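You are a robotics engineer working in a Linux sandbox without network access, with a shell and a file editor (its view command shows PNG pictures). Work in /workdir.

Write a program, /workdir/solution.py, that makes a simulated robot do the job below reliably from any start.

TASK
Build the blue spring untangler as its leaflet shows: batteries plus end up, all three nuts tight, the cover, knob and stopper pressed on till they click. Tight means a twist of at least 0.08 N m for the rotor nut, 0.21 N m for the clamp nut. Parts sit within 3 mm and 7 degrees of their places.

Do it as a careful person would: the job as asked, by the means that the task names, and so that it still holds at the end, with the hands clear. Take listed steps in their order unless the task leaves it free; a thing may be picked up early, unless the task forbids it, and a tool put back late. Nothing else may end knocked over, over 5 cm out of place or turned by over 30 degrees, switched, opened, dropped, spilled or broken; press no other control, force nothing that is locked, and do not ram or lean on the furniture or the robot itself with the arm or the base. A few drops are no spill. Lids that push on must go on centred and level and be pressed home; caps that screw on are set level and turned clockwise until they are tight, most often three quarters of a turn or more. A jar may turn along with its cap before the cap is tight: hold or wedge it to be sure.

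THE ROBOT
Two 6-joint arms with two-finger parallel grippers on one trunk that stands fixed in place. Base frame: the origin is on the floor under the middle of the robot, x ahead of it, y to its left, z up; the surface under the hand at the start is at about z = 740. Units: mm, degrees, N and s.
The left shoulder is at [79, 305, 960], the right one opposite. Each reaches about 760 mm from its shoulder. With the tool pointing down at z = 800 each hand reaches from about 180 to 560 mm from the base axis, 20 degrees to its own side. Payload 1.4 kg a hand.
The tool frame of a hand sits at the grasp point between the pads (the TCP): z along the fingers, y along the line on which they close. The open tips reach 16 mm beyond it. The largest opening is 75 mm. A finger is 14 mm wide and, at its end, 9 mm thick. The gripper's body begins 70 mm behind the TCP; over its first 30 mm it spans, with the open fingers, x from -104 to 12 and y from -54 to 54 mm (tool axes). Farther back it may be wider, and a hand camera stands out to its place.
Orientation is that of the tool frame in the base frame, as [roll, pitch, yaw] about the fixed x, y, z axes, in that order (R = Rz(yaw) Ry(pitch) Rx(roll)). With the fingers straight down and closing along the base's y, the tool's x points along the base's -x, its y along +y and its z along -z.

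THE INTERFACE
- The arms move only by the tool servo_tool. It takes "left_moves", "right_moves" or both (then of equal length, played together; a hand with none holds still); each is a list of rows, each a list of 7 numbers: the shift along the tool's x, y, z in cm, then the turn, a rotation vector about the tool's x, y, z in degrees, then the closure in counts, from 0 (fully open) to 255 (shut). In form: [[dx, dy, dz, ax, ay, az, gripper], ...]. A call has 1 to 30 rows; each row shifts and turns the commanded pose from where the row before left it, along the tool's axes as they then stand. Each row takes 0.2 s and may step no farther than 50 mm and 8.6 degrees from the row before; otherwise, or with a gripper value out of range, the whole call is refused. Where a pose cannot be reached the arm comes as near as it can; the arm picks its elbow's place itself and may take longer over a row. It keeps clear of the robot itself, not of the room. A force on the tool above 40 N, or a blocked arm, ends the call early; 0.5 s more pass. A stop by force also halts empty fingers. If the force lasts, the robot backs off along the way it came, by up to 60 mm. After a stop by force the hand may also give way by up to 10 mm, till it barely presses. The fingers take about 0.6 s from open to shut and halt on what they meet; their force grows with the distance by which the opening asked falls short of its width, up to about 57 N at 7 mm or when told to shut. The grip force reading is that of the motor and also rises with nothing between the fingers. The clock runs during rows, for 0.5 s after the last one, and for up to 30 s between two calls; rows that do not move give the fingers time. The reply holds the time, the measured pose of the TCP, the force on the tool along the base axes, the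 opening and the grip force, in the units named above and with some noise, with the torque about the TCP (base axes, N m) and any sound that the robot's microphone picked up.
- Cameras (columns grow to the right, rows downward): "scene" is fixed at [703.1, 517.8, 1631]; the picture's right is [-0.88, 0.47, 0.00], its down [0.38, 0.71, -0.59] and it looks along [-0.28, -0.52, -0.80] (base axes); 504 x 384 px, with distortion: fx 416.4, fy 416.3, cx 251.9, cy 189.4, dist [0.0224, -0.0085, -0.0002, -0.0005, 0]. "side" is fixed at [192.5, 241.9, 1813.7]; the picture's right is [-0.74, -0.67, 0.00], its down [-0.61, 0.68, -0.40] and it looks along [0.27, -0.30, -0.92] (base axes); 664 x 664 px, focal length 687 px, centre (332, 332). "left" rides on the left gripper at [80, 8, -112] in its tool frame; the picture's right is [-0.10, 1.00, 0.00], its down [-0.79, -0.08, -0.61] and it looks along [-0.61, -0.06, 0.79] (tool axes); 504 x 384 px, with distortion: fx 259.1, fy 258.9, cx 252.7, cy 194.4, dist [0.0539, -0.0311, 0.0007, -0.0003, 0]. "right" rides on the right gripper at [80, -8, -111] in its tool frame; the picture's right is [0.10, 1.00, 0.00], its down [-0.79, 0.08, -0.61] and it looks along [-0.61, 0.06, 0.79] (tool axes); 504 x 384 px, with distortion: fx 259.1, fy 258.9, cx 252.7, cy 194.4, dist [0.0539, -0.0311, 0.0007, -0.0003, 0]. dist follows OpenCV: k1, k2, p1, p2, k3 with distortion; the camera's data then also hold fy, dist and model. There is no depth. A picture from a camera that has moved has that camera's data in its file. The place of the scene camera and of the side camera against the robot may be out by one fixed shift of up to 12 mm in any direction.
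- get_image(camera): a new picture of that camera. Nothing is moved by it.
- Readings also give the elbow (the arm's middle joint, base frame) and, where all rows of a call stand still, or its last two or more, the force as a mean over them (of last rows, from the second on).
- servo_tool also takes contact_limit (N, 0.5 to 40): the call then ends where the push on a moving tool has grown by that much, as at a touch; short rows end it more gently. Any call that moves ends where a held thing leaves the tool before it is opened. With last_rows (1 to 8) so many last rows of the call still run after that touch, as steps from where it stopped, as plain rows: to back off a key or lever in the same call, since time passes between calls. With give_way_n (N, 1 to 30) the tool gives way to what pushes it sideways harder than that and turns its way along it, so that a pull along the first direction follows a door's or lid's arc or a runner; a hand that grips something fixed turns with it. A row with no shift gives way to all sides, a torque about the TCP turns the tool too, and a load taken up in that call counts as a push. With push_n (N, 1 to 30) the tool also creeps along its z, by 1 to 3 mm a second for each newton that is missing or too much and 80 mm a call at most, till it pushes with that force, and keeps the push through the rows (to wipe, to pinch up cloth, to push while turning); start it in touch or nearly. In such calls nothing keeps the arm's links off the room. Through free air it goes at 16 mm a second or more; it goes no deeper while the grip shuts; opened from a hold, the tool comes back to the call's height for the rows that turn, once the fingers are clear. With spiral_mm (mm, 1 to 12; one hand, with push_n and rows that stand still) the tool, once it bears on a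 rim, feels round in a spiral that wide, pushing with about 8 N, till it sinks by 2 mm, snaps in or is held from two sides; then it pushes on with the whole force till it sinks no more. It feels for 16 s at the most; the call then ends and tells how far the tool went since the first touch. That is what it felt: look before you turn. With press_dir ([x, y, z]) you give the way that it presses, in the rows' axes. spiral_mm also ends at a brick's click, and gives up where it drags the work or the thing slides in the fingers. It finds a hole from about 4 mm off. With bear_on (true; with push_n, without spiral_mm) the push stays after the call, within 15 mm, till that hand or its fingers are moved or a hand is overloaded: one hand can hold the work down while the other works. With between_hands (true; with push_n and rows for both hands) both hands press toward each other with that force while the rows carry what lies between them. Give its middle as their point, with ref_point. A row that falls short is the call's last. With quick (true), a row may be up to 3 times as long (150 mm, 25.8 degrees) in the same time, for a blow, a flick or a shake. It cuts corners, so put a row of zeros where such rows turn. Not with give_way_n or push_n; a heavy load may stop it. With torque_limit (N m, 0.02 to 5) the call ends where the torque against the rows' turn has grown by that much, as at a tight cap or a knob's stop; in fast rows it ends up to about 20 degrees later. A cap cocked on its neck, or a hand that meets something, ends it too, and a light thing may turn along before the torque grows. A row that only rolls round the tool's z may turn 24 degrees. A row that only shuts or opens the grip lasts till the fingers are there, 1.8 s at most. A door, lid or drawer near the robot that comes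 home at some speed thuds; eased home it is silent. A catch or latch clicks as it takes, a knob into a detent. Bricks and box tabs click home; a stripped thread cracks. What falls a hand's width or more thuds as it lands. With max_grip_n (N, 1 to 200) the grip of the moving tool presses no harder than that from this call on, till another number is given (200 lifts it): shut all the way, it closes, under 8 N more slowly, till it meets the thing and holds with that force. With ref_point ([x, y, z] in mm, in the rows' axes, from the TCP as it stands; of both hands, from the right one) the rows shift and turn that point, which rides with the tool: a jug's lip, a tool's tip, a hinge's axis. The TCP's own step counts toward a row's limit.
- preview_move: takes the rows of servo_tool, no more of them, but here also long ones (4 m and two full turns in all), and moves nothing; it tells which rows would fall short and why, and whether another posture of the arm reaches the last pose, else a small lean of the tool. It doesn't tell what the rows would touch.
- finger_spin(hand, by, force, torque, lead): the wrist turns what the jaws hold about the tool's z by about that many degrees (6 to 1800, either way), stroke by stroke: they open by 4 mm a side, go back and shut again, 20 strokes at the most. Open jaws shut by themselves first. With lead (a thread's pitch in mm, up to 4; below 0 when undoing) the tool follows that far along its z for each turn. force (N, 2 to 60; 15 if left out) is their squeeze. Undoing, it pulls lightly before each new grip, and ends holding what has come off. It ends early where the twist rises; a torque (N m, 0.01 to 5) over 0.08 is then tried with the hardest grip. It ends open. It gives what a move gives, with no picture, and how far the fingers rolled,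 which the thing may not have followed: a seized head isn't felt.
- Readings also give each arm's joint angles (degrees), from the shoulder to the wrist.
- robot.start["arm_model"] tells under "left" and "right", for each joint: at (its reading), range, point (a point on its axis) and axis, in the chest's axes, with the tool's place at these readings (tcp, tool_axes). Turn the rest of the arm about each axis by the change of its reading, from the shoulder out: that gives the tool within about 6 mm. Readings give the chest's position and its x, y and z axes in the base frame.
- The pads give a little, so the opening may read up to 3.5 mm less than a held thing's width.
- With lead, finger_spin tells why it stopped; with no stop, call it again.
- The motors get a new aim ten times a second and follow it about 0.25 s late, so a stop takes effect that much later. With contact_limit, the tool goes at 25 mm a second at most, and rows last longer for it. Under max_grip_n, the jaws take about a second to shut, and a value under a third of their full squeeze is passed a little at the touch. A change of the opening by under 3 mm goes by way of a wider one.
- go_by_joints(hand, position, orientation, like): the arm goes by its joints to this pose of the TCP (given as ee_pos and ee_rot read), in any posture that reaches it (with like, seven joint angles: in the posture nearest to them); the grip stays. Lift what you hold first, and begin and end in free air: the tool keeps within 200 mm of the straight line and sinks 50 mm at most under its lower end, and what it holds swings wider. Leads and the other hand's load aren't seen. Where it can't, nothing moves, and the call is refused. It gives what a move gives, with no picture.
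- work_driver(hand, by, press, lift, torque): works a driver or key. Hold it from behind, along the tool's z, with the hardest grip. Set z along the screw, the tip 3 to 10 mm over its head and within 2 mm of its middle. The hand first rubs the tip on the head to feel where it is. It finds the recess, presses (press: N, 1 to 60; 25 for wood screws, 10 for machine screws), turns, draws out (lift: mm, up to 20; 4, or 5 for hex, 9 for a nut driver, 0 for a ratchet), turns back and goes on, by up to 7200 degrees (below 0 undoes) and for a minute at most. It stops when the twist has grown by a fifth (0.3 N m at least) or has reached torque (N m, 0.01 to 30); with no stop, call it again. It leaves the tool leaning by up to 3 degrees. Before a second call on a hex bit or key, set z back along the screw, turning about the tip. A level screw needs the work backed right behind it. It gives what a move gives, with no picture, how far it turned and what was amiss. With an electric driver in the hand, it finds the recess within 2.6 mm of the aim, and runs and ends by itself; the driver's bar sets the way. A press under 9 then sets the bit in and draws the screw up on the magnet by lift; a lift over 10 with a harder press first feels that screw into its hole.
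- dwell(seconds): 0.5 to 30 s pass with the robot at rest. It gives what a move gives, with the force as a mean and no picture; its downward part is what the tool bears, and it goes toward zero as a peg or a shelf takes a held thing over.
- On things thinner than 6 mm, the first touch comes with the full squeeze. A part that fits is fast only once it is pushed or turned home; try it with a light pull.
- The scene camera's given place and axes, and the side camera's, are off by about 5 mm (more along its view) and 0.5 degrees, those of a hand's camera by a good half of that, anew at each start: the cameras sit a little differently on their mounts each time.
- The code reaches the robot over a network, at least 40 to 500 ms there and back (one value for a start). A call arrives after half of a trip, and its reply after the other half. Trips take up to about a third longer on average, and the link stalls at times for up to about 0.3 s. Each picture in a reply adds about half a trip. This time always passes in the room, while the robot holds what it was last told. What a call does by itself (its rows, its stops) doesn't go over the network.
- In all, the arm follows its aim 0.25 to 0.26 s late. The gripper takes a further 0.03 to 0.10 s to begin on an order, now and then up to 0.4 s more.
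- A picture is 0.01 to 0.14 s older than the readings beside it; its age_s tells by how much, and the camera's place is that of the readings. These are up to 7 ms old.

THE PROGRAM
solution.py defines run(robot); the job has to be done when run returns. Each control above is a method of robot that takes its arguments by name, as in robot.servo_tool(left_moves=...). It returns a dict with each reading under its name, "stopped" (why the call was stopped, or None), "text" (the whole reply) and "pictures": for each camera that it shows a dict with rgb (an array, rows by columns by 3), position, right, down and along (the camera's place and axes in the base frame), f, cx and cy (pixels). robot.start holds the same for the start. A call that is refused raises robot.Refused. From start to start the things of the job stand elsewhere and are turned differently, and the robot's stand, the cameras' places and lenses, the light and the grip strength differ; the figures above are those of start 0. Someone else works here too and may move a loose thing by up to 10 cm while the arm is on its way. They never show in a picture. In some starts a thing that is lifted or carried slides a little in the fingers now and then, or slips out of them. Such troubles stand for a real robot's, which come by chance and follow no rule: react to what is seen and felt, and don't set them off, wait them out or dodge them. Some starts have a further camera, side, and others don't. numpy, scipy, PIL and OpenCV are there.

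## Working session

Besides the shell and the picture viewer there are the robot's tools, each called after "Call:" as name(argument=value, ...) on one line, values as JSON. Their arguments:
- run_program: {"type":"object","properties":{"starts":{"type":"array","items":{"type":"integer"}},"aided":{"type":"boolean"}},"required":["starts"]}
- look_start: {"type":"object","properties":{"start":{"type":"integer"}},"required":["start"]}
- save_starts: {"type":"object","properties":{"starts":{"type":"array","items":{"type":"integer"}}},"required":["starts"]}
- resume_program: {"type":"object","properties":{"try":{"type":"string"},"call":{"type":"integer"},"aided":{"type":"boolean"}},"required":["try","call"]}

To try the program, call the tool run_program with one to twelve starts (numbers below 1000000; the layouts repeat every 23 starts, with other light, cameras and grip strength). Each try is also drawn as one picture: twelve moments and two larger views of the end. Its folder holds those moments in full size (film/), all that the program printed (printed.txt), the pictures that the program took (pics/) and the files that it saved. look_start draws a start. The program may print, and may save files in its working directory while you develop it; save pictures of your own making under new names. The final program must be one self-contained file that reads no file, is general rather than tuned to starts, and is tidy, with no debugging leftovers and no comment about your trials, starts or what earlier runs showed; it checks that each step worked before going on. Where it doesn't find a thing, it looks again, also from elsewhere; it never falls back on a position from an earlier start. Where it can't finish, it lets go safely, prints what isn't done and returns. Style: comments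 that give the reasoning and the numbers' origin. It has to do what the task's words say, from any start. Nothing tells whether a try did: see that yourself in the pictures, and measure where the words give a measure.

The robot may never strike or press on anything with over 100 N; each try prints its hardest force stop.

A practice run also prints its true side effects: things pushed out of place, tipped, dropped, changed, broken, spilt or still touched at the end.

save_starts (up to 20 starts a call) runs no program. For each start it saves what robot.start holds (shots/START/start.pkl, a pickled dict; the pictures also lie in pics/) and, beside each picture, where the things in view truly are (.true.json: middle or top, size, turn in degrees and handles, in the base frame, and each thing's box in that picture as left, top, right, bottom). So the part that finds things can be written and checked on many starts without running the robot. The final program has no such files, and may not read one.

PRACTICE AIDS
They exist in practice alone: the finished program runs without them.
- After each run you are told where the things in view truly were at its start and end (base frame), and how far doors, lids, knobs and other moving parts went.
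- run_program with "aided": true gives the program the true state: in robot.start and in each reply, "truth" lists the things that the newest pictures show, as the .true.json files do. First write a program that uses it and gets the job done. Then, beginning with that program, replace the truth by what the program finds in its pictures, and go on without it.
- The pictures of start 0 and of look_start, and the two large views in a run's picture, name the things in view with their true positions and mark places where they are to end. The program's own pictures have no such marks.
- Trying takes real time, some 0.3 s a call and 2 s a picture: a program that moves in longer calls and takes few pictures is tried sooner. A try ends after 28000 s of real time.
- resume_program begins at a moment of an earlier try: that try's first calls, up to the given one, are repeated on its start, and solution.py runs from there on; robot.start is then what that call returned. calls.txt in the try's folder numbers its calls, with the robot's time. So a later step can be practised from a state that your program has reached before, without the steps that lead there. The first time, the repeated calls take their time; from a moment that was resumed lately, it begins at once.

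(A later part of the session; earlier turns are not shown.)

```bash
cd /workdir; cat dev/kin.py dev/vis.py
```

```text
import math, time, pickle
import numpy as np, cv2
from scipy.spatial.transform import Rotation as Rot

def unit(v):
    v=np.asarray(v,float); return v/np.linalg.norm(v)
def rotv(v): return cv2.Rodrigues(np.asarray(v,float))[0]
def logr(R): return Rot.from_matrix(R).as_rotvec()
def Rx(d): return rotv([math.radians(d),0,0])
def Ry(d): return rotv([0,math.radians(d),0])
def Rz(d): return rotv([0,0,math.radians(d)])
def pose(R=None,p=(0,0,0)):
    T=np.eye(4); T[:3,3]=p
    if R is not None: T[:3,:3]=R
    return T
def inv(T): return pose(T[:3,:3].T,-T[:3,:3].T@T[:3,3])
DOWN=np.diag([-1.,1,-1])
SH={'left':np.array([60.,300,960]),'right':np.array([60.,-300,960])}
LO=np.array([-148,-88,2,-88,-88,-118.]);HI=np.array([148,118,175,88,88,118.])
def q_of(hand,j):
    s=1 if hand=='left' else -1
    return np.array([-s*j[0],j[1],j[3],j[4],s*(j[5]-90),s*j[6]],float)
def j_of(hand,q):
    s=1 if hand=='left' else -1
    return [float(x) for x in (-s*q[0],q[1],0,q[2],q[3],90+s*q[4],s*q[5])]
def chain(hand,q):
    T=pose(Rz(q[0]),SH[hand]);F=[T]
    for R,p in ((Ry(q[1]),(20,0,0)),(Ry(q[2]-90),(0,0,264)),(Ry(q[3]-90),(245,0,60)),(Rx(q[4]),(0,0,-74)),(Rz(q[5]),(0,0,0)),(DOWN,(-44,0,-166.3))):
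        T=T@pose(R,p);F.append(T)
    return F
def fk(hand,q): return chain(hand,q)[-1]
def ik(hand,T):
    W=T[:3,3]+T[:3,:3]@[-44,0,-166.3]-SH[hand]
    yaw=math.degrees(math.atan2(W[1],W[0]))
    M=Rz(-yaw)@T[:3,:3]@DOWN
    p=math.atan2(M[0,2],M[2,2]);a4=math.degrees(math.asin(-M[1,2]));a5=math.degrees(math.atan2(M[1,0],M[1,1]))
    r=math.hypot(W[0],W[1])-20+74*math.sin(p);z=W[2]+74*math.cos(p)
    L2=math.hypot(245,60);d=math.hypot(r,z)
    c=(d*d-264**2-L2**2)/(2*264*L2)
    if abs(c)>1: return None
    b=math.acos(c)
    sh=math.degrees(math.atan2(r,z)-math.atan2(L2*math.sin(b),264+L2*c))
    el=math.degrees(b)+math.degrees(math.atan2(60,245))
    q=np.array([yaw,sh,el,180+math.degrees(p)-sh-el,a4,a5])
    return q if (q>=LO).all() and (q<=HI).all() else None
def tool_of(r,hand): return pose(Rot.from_euler('xyz',r[hand+'_ee_rot'],degrees=True).as_matrix(),r[hand+'_ee_pos'])
def cam_of(p): return pose(np.c_[p['right'],p['down'],p['along']],p['position'])
TC={h:pose(np.array([[-.098*s,.9952,0],[-.786,-.077*s,-.6132],[-.6104,-.06*s,.7898]]).T,(79.7,8*s,-111.2)) for h,s in (('left',1),('right',-1))}
for h in TC:
    u,_,v=np.linalg.svd(TC[h][:3,:3]);TC[h][:3,:3]=u@v
def look_pose(hand,target,az,el,dist,roll=0,up=10):
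    """tool pose so that the camera sees target from heading az, el deg below horizontal"""
    f=np.array([math.cos(math.radians(az))*math.cos(math.radians(el)),math.sin(math.radians(az))*math.cos(math.radians(el)),-math.sin(math.radians(el))])
    r=np.array([-math.sin(math.radians(az)),math.cos(math.radians(az)),0])
    R=np.c_[r,np.cross(f,r),f]@Rz(roll)@Rx(-up)
    return pose(R,np.array(target)-dist*f)@inv(TC[hand])
def euler(T): return [float(x) for x in Rot.from_matrix(T[:3,:3]).as_euler('xyz',degrees=True)]
# ---------------------------------------------------------------- meshes
def move(T, P):
    return np.asarray(P) @ T[:3, :3].T + T[:3, 3]


class Mesh:
    """Triangles (for what hides what) and edges (for what shows in a picture)."""

    def __init__(self, *pieces):
        V, F, tone, n = [], [], [], 0
        for v, f, *rest in pieces:
            V.append(v)
            F.append(f + n)
            tone.append(np.full(len(f), rest[0] if rest else 1.0))
            n += len(v)
        self.V, self.F = np.vstack(V), np.vstack(F)
        a, b, c = (self.V[self.F[:, k]] for k in range(3))
        N = np.cross(b - a, c - a)
        area = np.linalg.norm(N, axis=1)
        self.F, self.N = self.F[area > 1e-6], (N / np.maximum(area, 1e-9)[:, None])[area > 1e-6]
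        self.tone = np.concatenate(tone)[area > 1e-6]
        sides = {}
        for k, f in enumerate(self.F.tolist()):
            for i, j in ((0, 1), (1, 2), (2, 0)):
                sides.setdefault((min(f[i], f[j]), max(f[i], f[j])), []).append(k)
        E = np.array([e + tuple(fs) for e, fs in sides.items() if len(fs) == 2])
        bend = (self.N[E[:, 2]] * self.N[E[:, 3]]).sum(1)
        self.E, self.crease = E[bend < 0.99995], bend[bend < 0.99995] < 0.6


def loft(rings, closed=True, tube=False):
    """Skin over rings that run anticlockwise, from the bottom up the outside."""
    m, n = len(rings), len(rings[0])
    F = []
    for i in range(m if tube else m - 1):
        for j in range(n if closed else n - 1):
            a, b, c, d = i * n + j, i * n + (j + 1) % n, (i + 1) % m * n + (j + 1) % n, (i + 1) % m * n + j
            F += [(a, b, c), (a, c, d)]
    if not tube:
        for j in range(1, n - 1):
            F += [(0, j + 1, j), ((m - 1) * n, (m - 1) * n + j, (m - 1) * n + j + 1)]
    elif not closed:
        for i in range(1, m - 1):
            F += [(0, i * n, (i + 1) * n), (n - 1, (i + 2) * n - 1, (i + 1) * n - 1)]
    return np.vstack(rings).astype(float), np.array(F)


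def lathe(profile, at=(0, 0), tube=False, n=32, arc=None):
    a = np.radians(np.linspace(*arc, n) if arc else np.arange(n) * 360 / n)
    return loft([np.c_[at[0] + r * np.cos(a), at[1] + r * np.sin(a), np.full(n, z)] for r, z in profile], not arc, tube)


def block(x0, x1, y0, y1, profile, corner=0.0, tube=False):
    """A rectangle swept along a profile of (inset, height), with round corners if asked."""
    rings = []
    for inset, z in profile:
        r = max(corner - inset, 0.05) if corner else 0.0
        ring = []
        for k, (x, y) in enumerate(((x1, y1), (x0, y1), (x0, y0), (x1, y0))):
            sx, sy = (1, -1, -1, 1)[k], (1, 1, -1, -1)[k]
            for a in np.radians(90 * k + np.linspace(0, 90, 4)) if corner else [0.0]:
                ring.append((x - sx * (inset + r) + r * math.cos(a), y - sy * (inset + r) + r * math.sin(a), z))
        rings.append(np.array(ring))
    return loft(rings, True, tube)


def eased(r, z0, z1, e, sign=-1):
    """Side profile from z0 to z1 whose upper edge is rounded with radius e."""
    return [(r, z0)] + [(r + sign * e * (1 - math.cos(a)), z1 - e + e * math.sin(a)) for a in np.radians([0, 30, 60, 90])]


# ---------------------------------------------------------------- pictures
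class View:
    """One picture with its lens; T is the camera's pose."""

    def __init__(self, pic, T=None):
        self.rgb = pic['rgb']
        self.T = cam_of(pic) if T is None else T
        self.f = np.array([pic['f'], pic.get('fy', pic['f'])])
        self.c = np.array([pic['cx'], pic['cy']])
        self.dist = np.array(pic.get('dist', np.zeros(5)), float)
        self.size = np.array(self.rgb.shape[1::-1])
        self.hidden = np.zeros(self.rgb.shape[:2], np.uint8)
        # the root evens out edges in light and shade; hue differences count double
        root = np.sqrt(cv2.GaussianBlur(self.rgb.astype(np.float32), (0, 0), 0.55) + 8) * 12
        grey = root.mean(2, keepdims=True)
        self.img = grey * 0.7 + (root - grey) * 1.6

    def pixel(self, P):
        """Pixels of points given in the camera's frame."""
        x, y = (P[:, :2] / np.maximum(P[:, 2:], 1.0)).T
        k1, k2, p1, p2, k3 = self.dist
        r = np.minimum(x * x + y * y, 2.0)
        g = 1 + r * (k1 + r * (k2 + r * k3))
        return np.c_[x * g + 2 * p1 * x * y + p2 * (r + 2 * x * x), y * g + p1 * (r + 2 * y * y) + 2 * p2 * x * y] * self.f + self.c

    def rays(self, uv):
        """Directions in the camera's frame through pixels."""
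        uv = np.atleast_2d(uv).astype(float)
        d = np.c_[(uv - self.c) / self.f, np.ones(len(uv))]
        for _ in range(4):
            d[:, :2] += (uv - self.pixel(d * 100)) / self.f
        return d

    def on_plane(self, uv, z):
        d = self.rays(uv) @ self.T[:3, :3].T
        return self.T[:3, 3] + d * ((z - self.T[2, 3]) / np.minimum(d[:, 2], -1e-3))[:, None]

    def sample(self, img, uv):
        uv = uv.astype(np.float32)
        return cv2.remap(img, uv[..., 0], uv[..., 1], cv2.INTER_LINEAR, borderMode=cv2.BORDER_REPLICATE)

    def free(self, uv):
        ok = ((uv > 2) & (uv < self.size - 3)).all(1)
        ij = np.clip(uv + 0.5, 0, self.size - 1).astype(int)
        return ok & (self.hidden[ij[:, 1], ij[:, 0]] == 0)

    def paint(self, mesh, T, mask=None, value=1):
        """Fill the mesh's outline; T is its pose in the camera's frame."""
        mask = np.zeros_like(self.hidden) if mask is None else mask
        V = move(T, mesh.V)
        uv = np.clip(self.pixel(V) * 16, -3e4, 3e4).round().astype(np.int32)
        front = ((mesh.N @ T[:3, :3].T) * V[mesh.F[:, 0]]).sum(1) < 0
        for f in mesh.F[front & (V[mesh.F, 2] > 15).all(1)]:
            cv2.fillConvexPoly(mask, uv[f], value, 8, 4)
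        return mask


def cast(P, mesh, T):
    """For rays through the points P (camera frame): the first face met (-1: none) and how far along (1: at P)."""
    tri = move(T, mesh.V)[mesh.F]
    N = mesh.N @ T[:3, :3].T
    d = (N * tri[:, 0]).sum(1)
    use = np.flatnonzero((d < 0) & (tri[:, :, 2] > 5).all(1))
    if len(P) and len(use):
        uv, at = tri[use, :, :2] / tri[use, :, 2:], P[:, :2] / P[:, 2:]
        use = use[(uv.max(1) > at.min(0)).all(1) & (uv.min(1) < at.max(0)).all(1)]
    face, far = np.full(len(P), -1), np.full(len(P), np.inf)
    if len(P) and len(use):
        tri, Q = tri[use], P.astype(np.float32)
        hit = Q @ np.cross(tri[:, 0], tri[:, 1]).T.astype(np.float32) <= 0
        hit &= Q @ np.cross(tri[:, 1], tri[:, 2]).T.astype(np.float32) <= 0
        hit &= Q @ np.cross(tri[:, 2], tri[:, 0]).T.astype(np.float32) <= 0
        i, k = np.nonzero(hit)
        t = d[use[k]] / np.minimum((P[i] * N[use[k]]).sum(1), -1e-9)
        order = np.argsort(-t)
        face[i[order]], far[i[order]] = use[k[order]], t[order]
    return face, far


class Edges:
    """The points on a mesh's edges that the camera sees, with the brighter side where that is known."""

    def __init__(self, view, mesh, T, others=(), step=3.0, shade=True):
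        eye = inv(T)[:3, 3]
        front = (mesh.N * (eye - mesh.V[mesh.F[:, 0]])).sum(1) > 0
        fa, fb = front[mesh.E[:, 2]], front[mesh.E[:, 3]]
        use = np.flatnonzero((fa != fb) | (fa & fb & mesh.crease))
        A, B = (move(T, mesh.V[mesh.E[use, k]]) for k in (0, 1))
        length = np.minimum(np.linalg.norm(view.pixel(A) - view.pixel(B), axis=1), 600) * (np.minimum(A[:, 2], B[:, 2]) > 20)
        total = np.cumsum(length)
        s = np.arange(step / 2, total[-1] if len(total) else 0, step)
        k = np.searchsorted(total, s)
        t = (1 - (total[k] - s) / length[k])[:, None]
        C = A[k] * (1 - t) + B[k] * t
        ok = view.free(view.pixel(C))
        scene = ((mesh, T),) + tuple(others)
        for m, X in scene:
            ok[ok] = (1 - cast(C[ok], m, X)[1]) * np.linalg.norm(C[ok], axis=1) < 0.6
        self.ends, self.t, C, D = mesh.E[use[k[ok]], :2], t[ok], C[ok], (B - A)[k[ok]]
        self.P, self.D = move(inv(T), C), D @ T[:3, :3] / np.linalg.norm(D, axis=1, keepdims=True)
        self.sign, self.weight, self.n = np.zeros(len(C)), np.ones(len(C)), len(C)
        if shade and self.n:
            # light comes from above: a level face is about twice as bright as an upright one of the same stuff
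            uv, n, _ = self.frame(view, T)
            rays = view.rays(np.vstack([uv + 0.7 * n, uv - 0.7 * n])) * 100
            near, light, slope, owner = np.full(len(rays), np.inf), np.zeros(len(rays)), np.zeros(len(rays)), np.full(len(rays), -1)
            for i, (m, X) in enumerate(scene):
                face, far = cast(rays, m, X)
                new = far < near
                near[new], owner[new] = far[new], i
                slope[new] = m.N[face[new]] @ X[:3, :3].T @ view.T[2, :3]
                light[new] = m.tone[face[new]] * (0.5 + 0.5 * np.clip(slope[new], -0.4, 1))
            (a, b), (sa, sb), (oa, ob) = light.reshape(2, -1), slope.reshape(2, -1), owner.reshape(2, -1)
            inner = (oa == 0) & (ob == 0) & (a > 0) & (b > 0)
            clear = np.abs(a - b) > 0.2 * np.maximum(a, b)
            self.sign = np.sign(a - b) * (inner & clear)
            self.weight[inner & ~clear] = np.where(np.maximum(sa, sb) > 0.9, 0.0, 0.3)[inner & ~clear]
            self.weight[(oa == 0) & (ob == 0) & (a * b == 0)] = 0.6
            for name in ('ends', 't', 'P', 'D', 'sign'):
                setattr(self, name, getattr(self, name)[self.weight > 0])
            self.weight = self.weight[self.weight > 0]
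            self.n = len(self.P)

    def frame(self, view, T):
        """Pixels, the edges' normals in the picture, and the shift along them per mm of the mesh's axes."""
        C = move(T, self.P)
        uv = view.pixel(C)
        G = np.stack([view.pixel(C + 0.1 * e) - uv for e in T[:3, :3].T], 2) * 10
        t = np.einsum('nij,nj->ni', G, self.D)
        t /= np.linalg.norm(t, axis=1, keepdims=True) + 1e-9
        n = np.c_[-t[:, 1], t[:, 0]]
        return uv, n, np.einsum('ni,nij->nj', n, G)

    def peaks(self, view, uv, n, reach):
        """Along each normal: the offsets (px) of the sharpest changes of colour, and their strengths."""
        s = np.arange(-reach - 1, reach + 1.01, 0.5)
        line = uv[:, None] + s[None, :, None] * n[:, None]
        t = np.c_[n[:, 1], -n[:, 0]][:, None]
        prof = sum(view.sample(view.img, line + k * t) for k in (-1.2, 0, 1.2)) / 3
        step = prof[:, 2:] - prof[:, :-2]
        g = np.linalg.norm(step, axis=2) * (step.sum(2) * self.sign[:, None] >= 0)
        a, b, c = g[:, :-2], g[:, 1:-1], g[:, 2:]
        peak = (b > a) & (b >= c)
        return s[2:-2] + 0.25 * (a - c) / np.minimum(a - 2 * b + c, -1e-6) * peak, b * peak


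def twist(x):
    return pose(rotv(x[3:]), x[:3])


def untwist(T):
    return np.r_[T[:3, 3], logr(T[:3, :3])]


def fit_pose(view, mesh, T, prior, others=(), start=None, sigmas=(3, 2, 1.2, 0.7), step=3.0):
    """Pose of the mesh in the camera's frame that lays its edges on the picture's.

    T is the expected pose and prior its information matrix (mesh axes, mm and rad).
    Returns the pose, the information that the picture gave, and the share of edge points that found an edge.
    """
    X = T if start is None else start
    H, share = np.zeros((6, 6)), 0.0
    for i, sigma in enumerate(sigmas):
        if i % 2 == 0:
            edges = Edges(view, mesh, X, others, step)
        if edges.n < 8:
            return X, np.zeros((6, 6)), 0.0
        uv, n, G = edges.frame(view, X)
        where, power = edges.peaks(view, uv, n, math.ceil(2.5 * sigma))
        like = power ** 2 / (power ** 2 + 25) * np.sqrt(power / 10)
        J = np.c_[G, np.cross(edges.P, G)]
        gap = untwist(inv(T) @ X)
        x = np.zeros(6)
        for k in range(5):
            e = where - (J @ x)[:, None]
            w = like * np.exp(-0.5 * (e / (sigma * (1 - 0.08 * k))) ** 2)
            mass = w.sum(1)
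            r = (w * e).sum(1) / (mass + 1e-9)
            # neighbouring points err together, hence one pixel for each and not the 0.3 px that they scatter
            weight = mass / (mass + 0.3) * edges.weight * step / 3 / max(sigma, 1.0)
            H = J.T @ (J * weight[:, None])
            x += np.linalg.solve(H + prior + 1e-6 * np.eye(6), J.T @ (weight * r) - prior @ (gap + x))
        X = X @ twist(x)
        share = float(np.average(((power > 2.5) & (np.abs(e) < 0.9)).any(1), weights=edges.weight))
    return X, H, share


def best_shift(view, mesh, T, reach, others=(), step=4.0):
    """Turn the camera (up to reach px) so that most of the mesh's edges lie on edges of their direction."""
    edges = Edges(view, mesh, T, others, step, shade=False)
    if edges.n < 8:
        return T, 0.0
    if not hasattr(view, 'steep'):
        soft = cv2.GaussianBlur(view.img, (0, 0), 0.8)
        gx, gy = cv2.Sobel(soft, -1, 1, 0, scale=0.125), cv2.Sobel(soft, -1, 0, 1, scale=0.125)
        g = [np.linalg.norm(gx * math.cos(a) + gy * math.sin(a), axis=2) for a in np.arange(8) * math.pi / 8]
        g = [np.maximum(g[k] - g[(k + 4) % 8], 0) for k in range(8)]
        view.steep = np.array([cv2.GaussianBlur(x / (x + 4) * (view.hidden == 0), (0, 0), 1.0) for x in g], np.float32)
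    uv, n, _ = edges.frame(view, T)
    bins = np.round(np.arctan2(n[:, 1], n[:, 0]) / (math.pi / 8)).astype(int) % 8
    padded = np.pad(view.steep, ((0, 0), (reach, reach), (reach, reach)))
    score = np.zeros((2 * reach + 1,) * 2, np.float32)
    for k, (u, v) in zip(bins, uv.round().astype(int)):
        score += padded[k, v:v + 2 * reach + 1, u:u + 2 * reach + 1]
    v, u = np.unravel_index(np.argmax(score), score.shape)
    a, b = (unit(r) for r in view.rays([uv.mean(0), uv.mean(0) + (u - reach, v - reach)]))
    return pose(rotv(np.cross(a, b))) @ T, float(score.max() / edges.n)


def spread(mm, deg):
    """Information matrix of independent errors."""
    return np.diag(1 / np.r_[np.ones(3) * mm, np.radians(np.ones(3) * deg)] ** 2)
```

```bash
cd /workdir; cat dev/ex4.py fitbase.py parts0.py dev/dbg.py dev/shape.py
```

```text
LOG=[];FR=[]
def jac(h,q):
    F=chain(h,q);p=F[-1][:3,3];A=[F[k][:3,a] for k,a in enumerate((2,1,1,1,0,2))]
    return np.array([np.r_[np.cross(a,p-F[k][:3,3]),a] for k,a in enumerate(A)]).T
BAND=np.array([.26,.82,.55,.6,.55,.45]);K=np.array([80,80,80,10,10,10.])
def run(robot):
    cmd={};G={'left':0,'right':0}
    def keep(r): return {k:v for k,v in r.items() if k not in('text','truth','pictures')}
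    def go(h,T):
        q=ik(h,T)
        r=robot.go_by_joints(hand=h,position=[float(x) for x in T[:3,3]],orientation=euler(T),like=j_of(h,q));cmd[h]=T;FR.append((h,'go',q,keep(r),None));return r
    def path(h,qs,tag,want=None,**kw):
        rows=[]
        for q in qs:
            T=fk(h,q);D=inv(cmd[h])@T;rows.append([*(D[:3,3]/10).tolist(),*np.degrees(logr(D[:3,:3])).tolist(),G[h]]);cmd[h]=T
        r=robot.servo_tool(**{h+'_moves':rows},**kw);FR.append((h,tag,np.array(qs),keep(r),want));return r
    def snap(h,tag):
        r=robot.get_image(camera=h);LOG.append((h,tag,FR[-1][3],r['pictures'][h],len(FR)))
    things=robot.start['truth']
    for h,s in (('left',1),('right',-1)):
        q=np.array([35*s,-5,100,60,0,0.]);go(h,fk(h,q))
        for g in (0,50,100,150,200,255):
            G[h]=g;path(h,[q]*5,'grip');snap(h,'finger')
    h,s=('left',1) if robot.start['left_ee_pos'][2]>robot.start['right_ee_pos'][2] else ('right',-1)
    spots=[(x,y*s) for x in range(380,460,20) for y in range(300,520,20)]
    x,y=max(spots,key=lambda p:min(np.hypot(p[0]-d-t['centre'][0],p[1]-t['centre'][1]) for t in things for d in (0,60,120)))
    def at(z,tilt,az=0,dx=0,dy=0): return ik(h,pose(Rz(az)@Ry(-tilt)@DOWN,(x+dx,y+dy,z)))
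    rng=np.random.default_rng(1)
    for mode in ('ff','dither','dither2','ffshake'):
        for tilt,az in ((25,0),(35,30)):
            go(h,fk(h,at(900,tilt,az)));last=at(900,tilt,az);sg=np.zeros(6)
            for z in (880,870,862,856,852,848,840):
                goal=at(z,tilt,az,*rng.normal(0,.7,2));n=3 if mode=='ff' else 8
                d=goal-last;sg=np.where(np.abs(d)>.08,np.sign(d),0)
                if mode=='ff': qs=[last+d*(k+1)/n+sg*BAND for k in range(n)]
                elif mode=='dither': qs=[last+d*min(1,(k+1)/4)+BAND*[1,1,-1,1,1,1]*(-1)**k*a for k,a in enumerate((1.8,1.8,1.7,1.6,1.5,1.35,1.2,1.05,0))]
                elif mode=='dither2': qs=[last+d*min(1,(k+1)/4)+BAND*[1,1,-1,1,1,1]*(-1)**k*a for k,a in enumerate((2.6,2.6,2.4,2.2,2,1.8,1.6,1.4,1.2,0))]
                else: qs=[last+d*min(1,(k+1)/2)+BAND*[1,1,-1,1,1,1]*(-1)**(k//2)*a for k,a in enumerate((1.5,1.5,1.3,1.3,1.15,1.15,1.,1.,0))]
                path(h,qs,mode,goal);last=goal
    for tilt,az in ((5,0),(35,0),(30,50)):
        go(h,fk(h,at(810,tilt,az)));z=810
        for z in range(790,715,-8):
            r=path(h,[at(z+4,tilt,az),at(z,tilt,az)],'down')
            if tool_of(r,h)[2,3]-z>13: break
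        q0=ik(h,tool_of(r,h));J=jac(h,q0);J[:3]+=np.cross(J[3:].T,fk(h,q0)[:3,2]*16).T
        for F in ((0,0,-5),(0,0,-10),(0,0,-20),(5,0,-20),(-5,0,-20),(0,4,-20),(0,-4,-20),(0,0,-28),(0,0,-10),(0,0,-3)):
            q=q0+np.degrees(J[:3].T@F/1000/K);p=ik(h,cmd[h]);r=path(h,[p+(q-p)*k/4 for k in (1,2,3,4,4,4)],'push',(q0,F))
            if r['stopped']: print(r['text']);cmd[h]=tool_of(r,h)
        snap(h,'push');p=ik(h,cmd[h]);path(h,[p+(at(810,tilt,az)-p)*k/5 for k in range(1,6)],'up')
    pickle.dump((robot.start,LOG,FR),open('log.pkl','wb'))
for f in ('kin','vis','dbg'): exec(open(f'dev/{f}.py').read())
P0=dict(px0=-118,px1=44,py0=-65,py1=130,pz=8,pe=1.,hx0=-60,hx1=36,hy0=-57.5,hy1=57.5,hz=52,he=3.,kx0=-105,kx1=-59,ky0=71,ky1=117,kz=23,ke=2.,kx=-82,ky=94,kr=2.5,kt=33,
 bx=4.3,by=102,ba=33,bb=16.5,bz=40,bw=2.5,oa=36.5,ob=20,oz=31,cx=-91.4,ca=23.6,cb=26.2,cz=11,cw=2,sx=-49.4,sa=7.7,sb=11.4,sz=58.7,sw=2.5,post=45.7,postr=4,postz=140.6,thr=120,shz=82,shr=3,sqa=5,sqb=5,sqz=69,ri=27.7,ro=31,rz=58,ra=140,ch=1.)
def base_mesh(p):
    globals().update(p)
    frame=lambda x,a,b,z0,z1,w,y=0:block(x-a,x+a,y-b,y+b,[(0,z0),(0,z1),(w-ch,z1),(w,z1-ch),(w,z0)],tube=True)
    pcs=[block(px0,px1,py0,py1,eased(0,0,pz,pe,1),pe),block(hx0,hx1,hy0,hy1,eased(0,pz,hz,he,1),he),block(kx0,kx1,ky0,ky1,eased(0,pz,kz,ke,1),ke),
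      (*lathe([(kr,kz),(kr,kt-.7),(kr-.7,kt)],(kx,ky),n=12),0),block(bx-oa,bx+oa,by-ob,by+ob,[(0,pz),(0,oz),(ob-bb,oz),(ob-bb,pz)],tube=True),
      (*frame(bx,ba,bb,pz,bz,bw,by),.35),(*block(bx-1.5,bx+1.5,by-bb+bw,by+bb-bw,[(0,pz),(0,bz-.5)]),.35),frame(cx,ca,cb,pz,cz,cw),frame(sx,sa,sb,hz,sz,sw),
      *[(*lathe([(postr,hz),(postr,postz-1),(postr-1,postz)],(0,s*post),n=16),0) for s in (1,-1)],(*lathe([(shr,sqz),(shr,shz-.8),(shr-.8,shz)],n=12),0),(*block(-sqa,sqa,-sqb,sqb,[(0,hz),(0,sqz-1),(1,sqz)]),0),
      lathe([(ro,hz),(ro,rz),(ri+ch,rz),(ri,rz-ch),(ri,hz)],tube=True,arc=(-ra,ra),n=28)]
    return Mesh(*pcs)
def hand_mask(v,h,w=75):
    poly=np.array([(186,153),(196,160),(190,215),(182,274),(252,274),(252,288),(308,290),(310,165),(322,160),(345,200),(436,283),(385,350),(385,384),(95,384),(95,350),(52,290),(62,268),(140,205)],float)
    if h=='left': poly[:,0]=509-poly[:,0]
    cv2.fillPoly(v.hidden,[poly.astype(np.int32)],1);v.hidden=cv2.dilate(v.hidden,np.ones((9,9)))
def blue_centre(v):
    hsv=cv2.cvtColor(v.rgb,cv2.COLOR_RGB2HSV)
    m=((hsv[...,0]>95)&(hsv[...,0]<112)&(hsv[...,1]>70)).astype(np.uint8)
    m=cv2.morphologyEx(m,cv2.MORPH_OPEN,np.ones((5,5)))
    n,l,st,c=cv2.connectedComponentsWithStats(m);return v.on_plane(c[1+np.argmax(st[1:,4])],770)[0]
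def find_base(st,M):
    v=View(st['pictures']['scene']);c=blue_centre(v);best=None
    for yaw in (-16,-8,0,8,16):
        B=pose(Rz(yaw),np.r_[c[:2],740]-Rz(yaw)@[-33,28,0]);T,sc=best_shift(v,M,inv(v.T)@B,10,step=2.)
        T,H,sh=fit_pose(v,M,inv(v.T)@B,spread((30,30,5),(.5,.5,8)),start=T,sigmas=(2,1.2,1,.7),step=2.)
        if best is None or sh>best[0]: best=(sh,v.T@T)
    B=best[1];return pose(Rz(math.degrees(math.atan2(B[1,0],B[0,0]))),(*B[:2,3],740)),best[0]
if __name__=='__main__':
    M=base_mesh(P0);data=[];ims=[]
    runs=[(0,pickle.load(open('shots/0/start.pkl','rb')),[('right','base',a,b['pictures']['right']) for a,b in pickle.load(open('runs/005_start0/log.pkl','rb'))[:9]])]
    runs+=[(s,*pickle.load(open(f'runs/006_start{s}/log.pkl','rb'))[:2]) for s in (18,5,14,10)]
    for s,st,LOG in runs:
        B,sh=find_base(st,M);print(s,B[:3,3],np.degrees(logr(B[:3,:3])),sh)
        for i,(h,tag,r,p) in enumerate(LOG):
            if tag!='base': continue
            v=View(p);hand_mask(v,h);T0=inv(v.T)@B;best=None
            for roll in (-4,0,4):
                T,sc=best_shift(v,M,pose(Rz(roll))@T0,75)
                T,H,sh=fit_pose(v,M,T,spread(30,8),sigmas=(4,3,2,1.5,1,.7))
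                if best is None or sh>best[0]: best=(sh,T)
            sh,T=best;C=B@inv(T);tr,rd=C@inv(TC[h]),v.T@inv(TC[h]);q=ik(h,rd);qt=ik(h,tr)
            print(s,i,h[0],round(sh,2),(tr-rd)[:3,3].round(1),np.degrees(logr(tr[:3,:3]@rd[:3,:3].T)).round(1),None if q is None else q.round(),None if q is None or qt is None else (qt-q).round(1),'mv',np.linalg.norm((rd-tool_of(r,h))[:3,3]).round(1))
            data.append((s,i,h,r,p,B,T,sh));ims.append(draw(v,[(M,T)],2,(60,0,460,280)))
    pickle.dump(data,open('basefits.pkl','wb'));sheet(ims[0:9:2]+ims[10::14],3,'v/a.png')
exec(open('fitbase.py').read().split("if __name__")[0]);exec(open('dev/shape.py').read())
def hexa(r,c,z0,z1,n=6):
    a=np.radians([360/n*k+d for k in range(n) for d in (-c,0,c)]);rr=np.tile([r*.975,r,r*.975],n)
    return loft([np.c_[rr*np.cos(a),rr*np.sin(a),np.full(len(a),z)] for z in (z0,z1)])
def placed(piece,T): return (move(T,piece[0]),piece[1])
def tone(piece,t): return (*piece[:2],t)
class P(dict):
    __getattr__=dict.__getitem__
def m_cell(p): return [tone(lathe([(p.r-.8,0),(p.r,.8),(p.r,p.b)]),.5),lathe(eased(p.r+.02,p.b,p.h,p.e)),lathe([(p.n,p.h),(p.n,50)],n=12)]
def m_spacer(p): return [lathe([(p.r,0),(p.r,p.h-.4),(p.r-.4,p.h),(p.i+p.c,p.h),(p.i,p.h-p.c),(p.i,0)],tube=True)]
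def m_rotor(p): return [lathe([(p.r,0),(p.r,p.d)],n=48),tone(block(-p.a,p.a,-p.b,p.b,[(0,p.d),(0,p.d+.05)]),.4)]+[lathe([(p.o,p.d),(p.o,p.h),(p.i+.7,p.h),(p.i,p.h-.7),(p.i,p.d)],(0,s*p.y),True,20) for s in (1,-1)]
def m_drum(p): return [lathe([(p.r,0),(p.r,p.h),(p.i,p.h),(p.i,0)],tube=True,n=48),tone(lathe([(p.r+.05,p.w0),(p.r+.05,p.w1),(p.i-.05,p.w1),(p.i-.05,p.w0)],tube=True,n=9,arc=(180-p.wa*2,180+p.wa*2)),0),block(-p.k,-p.i,-p.ky,p.ky,[(0,0),(0,p.kz)])]
def m_cup(p): return [block(-p.a,p.a,-p.b,p.b,[(0,0),(0,p.h),(p.w,p.h),(p.w,2)],p.c,True)]
def m_chute(p):
    T=pose(Ry(-p.s*3),(p.x,0,p.z));U=[(-p.w,0),(p.w,0),(p.w,p.h),(p.w-p.t,p.h),(p.w-p.t,p.f),(p.t-p.w,p.f),(p.t-p.w,p.h),(-p.w,p.h)]
    return [placed(block(-p.l,p.l,y0,y1,[(0,0),(0,h)]),T) for y0,y1,h in ((-p.w,p.t-p.w,p.h),(p.w-p.t,p.w,p.h),(p.t-p.w,p.w-p.t,p.f))]+[block(-p.a,p.a,-p.b,p.b,[(0,0),(0,p.z+1)])]
def m_plate(p): return [lathe([(p.r,0),(p.r,p.h),(p.i+.8,p.h),(p.i,p.h-.8),(p.i,0)],tube=True,n=48)]+[x for s in (1,-1) for x in (lathe([(p.e,0),(p.e,p.h),(p.ei,p.h),(p.ei,0)],(0,s*p.y),True,24),block(-p.a,p.a,*sorted((s*24,s*39)),[(0,0),(0,p.h)]))]
def m_hopper(p): return [lathe([(p.n-1,0),(p.n,1),(p.n,p.z0),(p.c,p.z0),(p.c,p.z1),(p.m,p.z1+.1),(p.r,p.z2),(p.r,p.h),(p.i,p.h),(p.i,p.z2),(p.n-2.5,p.z1),(p.n-2.5,0)],tube=True,n=40)]
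def m_cover(p): return [block(-p.a,p.a,-p.b,p.b,[(0,0),(0,p.h)])]
def m_knob(p): return [lathe([(p.r,0),(p.r,p.h-p.e),(p.r-p.e,p.h)])]
def m_rnut(p): return [tone(lathe([(p.n,0),(p.n,p.z)],n=20),.7),lathe([(p.r,p.z),(p.r,p.h),(p.i,p.h),(p.i,p.z)],tube=True,n=24)]
def m_cnut(p): return [lathe([(p.n,0),(p.n,p.z)],n=24),hexa(p.r,p.c*5,p.z,p.h),tone(lathe([(p.i,p.h),(p.i,p.h+.05)],n=16),.3)]
def m_peg(p): return [lathe([(p.r-p.e,0),(p.r,p.e),(p.r,p.h-p.e),(p.r-p.e,p.h)],n=20)]
PARTS={'battery cell':(m_cell,dict(r=12.5,b=39.5,h=48.5,e=1.2,n=3),0,[]),'spacer ring':(m_spacer,dict(r=12,h=10,i=7,c=1),0,['h']),
'beater rotor':(m_rotor,dict(r=22.7,d=9,a=4,b=5.5,o=7,h=16,i=4.9,y=16),180,['h']),'untangler drum':(m_drum,dict(r=27,h=60,i=24,w0=18,w1=38,wa=14,k=31,ky=13,kz=6),360,['h']),
'spring cup':(m_cup,dict(a=21,b=23,h=38,w=2.5,c=4),180,['h']),'outlet chute':(m_chute,dict(s=4,x=0,z=13,w=13,h=12,t=2.5,f=2.5,l=20.5,a=4.7,b=7.7),360,['w']),
'drum plate':(m_plate,dict(r=28,h=9,i=10,e=11,ei=4.5,y=45,a=8),180,['y']),'feed hopper':(m_hopper,dict(n=9.5,z0=7,c=13.5,z1=10,m=12,r=23.5,z2=33,h=42,i=20.5),0,['h']),
'battery cover':(m_cover,dict(a=36.5,b=20,h=28),180,['a']),'speed knob':(m_knob,dict(r=13,h=17.5,e=1.2),0,['h']),'rotor nut':(m_rnut,dict(n=6,z=6,r=9,h=18,i=3),0,['h']),
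'clamp nut':(m_cnut,dict(n=9,z=5,r=14,c=2,h=17,i=4),60,['h']),'beater peg':(m_peg,dict(r=4.5,e=1,h=32),0,['h'])}
def maker(name): return lambda p:Mesh(*PARTS[name][0](P(p)))
def draw(view,items,k=3,crop=None,gamma=.75,others=()):
    im=cv2.resize((255*(view.rgb/255.)**gamma).astype('uint8'),None,fx=k,fy=k,interpolation=cv2.INTER_CUBIC)[...,::-1].copy()
    for i,(m,T) in enumerate(items):
        e=Edges(view,m,T,tuple(items[:i])+tuple(items[i+1:])+tuple(others),step=2.)
        for (u,v),oo in zip(view.pixel(move(T,e.P)),e.sign==0): cv2.circle(im,(int(((u+.5)*k-.5)*16),int(((v+.5)*k-.5)*16)),10 if k<5 else 16,(0,255,0) if oo else (0,0,255),-1,cv2.LINE_AA,4)
    if crop is not None:
        x0,y0,x1,y1=[int(c*k) for c in crop];im=cv2.copyMakeBorder(im,2000,2000,2000,2000,0)[y0+2000:y0+2000+int((crop[3]-crop[1])*k+.5),x0+2000:x0+2000+int((crop[2]-crop[0])*k+.5)]
    return np.ascontiguousarray(im[::-1,::-1])
def sheet(ims,n,f):
    h=max(i.shape[0] for i in ims);w=max(i.shape[1] for i in ims)
    ims=[cv2.copyMakeBorder(i,0,h-i.shape[0],0,w-i.shape[1],0) for i in ims]
    ims+=[ims[0]*0]*(-len(ims)%n)
    cv2.imwrite(f,np.vstack([np.hstack(ims[i:i+n]) for i in range(0,len(ims),n)]))
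np.set_printoptions(precision=2,suppress=True,linewidth=170)
def shape_fit(make,p,items,free,sig=(1.5,1.2,1,.8,.7,.7),prior=2.,verbose=True,step=2.):
    """items: dicts view,T,T0,prior,others.  Joint GN over shape params with poses eliminated."""
    p=dict(p);p0=dict(p)
    for s in sig:
        M=make(p);dV=np.stack([(make({**p,k:p[k]+.02}).V-M.V)/.02 for k in free],2);M=make(p)
        A=np.eye(len(free))/prior**2;b=-np.array([p[k]-p0[k] for k in free])/prior**2;shs=[];rs=[]
        for it in items:
            v=it['view'];X,_,sh=fit_pose(v,M,it['T0'],it['prior'],it.get('others',()),start=it['T'],sigmas=(s,),step=step);it['T']=X;it['share']=sh;shs.append(sh)
            E=Edges(v,M,X,it.get('others',()),step)
            if E.n<8: continue
            e,t,P=E.ends,E.t,E.P;dP=dV[e[:,0]]*(1-t[:,:,None])+dV[e[:,1]]*t[:,:,None]
            uv,n,G=E.frame(v,X);where,power=E.peaks(v,uv,n,math.ceil(2.5*s))
            w=power**2/(power**2+25)*np.sqrt(power/10)*np.exp(-.5*(where/s)**2);m=w.sum(1);r=(w*where).sum(1)/(m+1e-9);W=m/(m+.3)*E.weight
            J=np.c_[G,np.cross(P,G)];Js=np.einsum('ni,nik->nk',G,dP);rs.append((W*r*r).sum()/W.sum())
            Hp=np.linalg.inv(J.T@(J*W[:,None])+it['prior']);C=Js.T@(J*W[:,None])
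            A+=Js.T@(Js*W[:,None])-C@Hp@C.T;b+=Js.T@(W*r)-C@Hp@(J.T@(W*r)-it['prior']@untwist(inv(it['T0'])@X))
        d=np.linalg.solve(A+np.eye(len(A))*5,b);d*=min(1,1/np.abs(d).max())
        for k,x in zip(free,d): p[k]+=float(x)
        if verbose: print(s,round(np.mean(shs),3),round(np.sqrt(np.mean(rs)),3),round(np.abs(d).max(),2))
    return p
```

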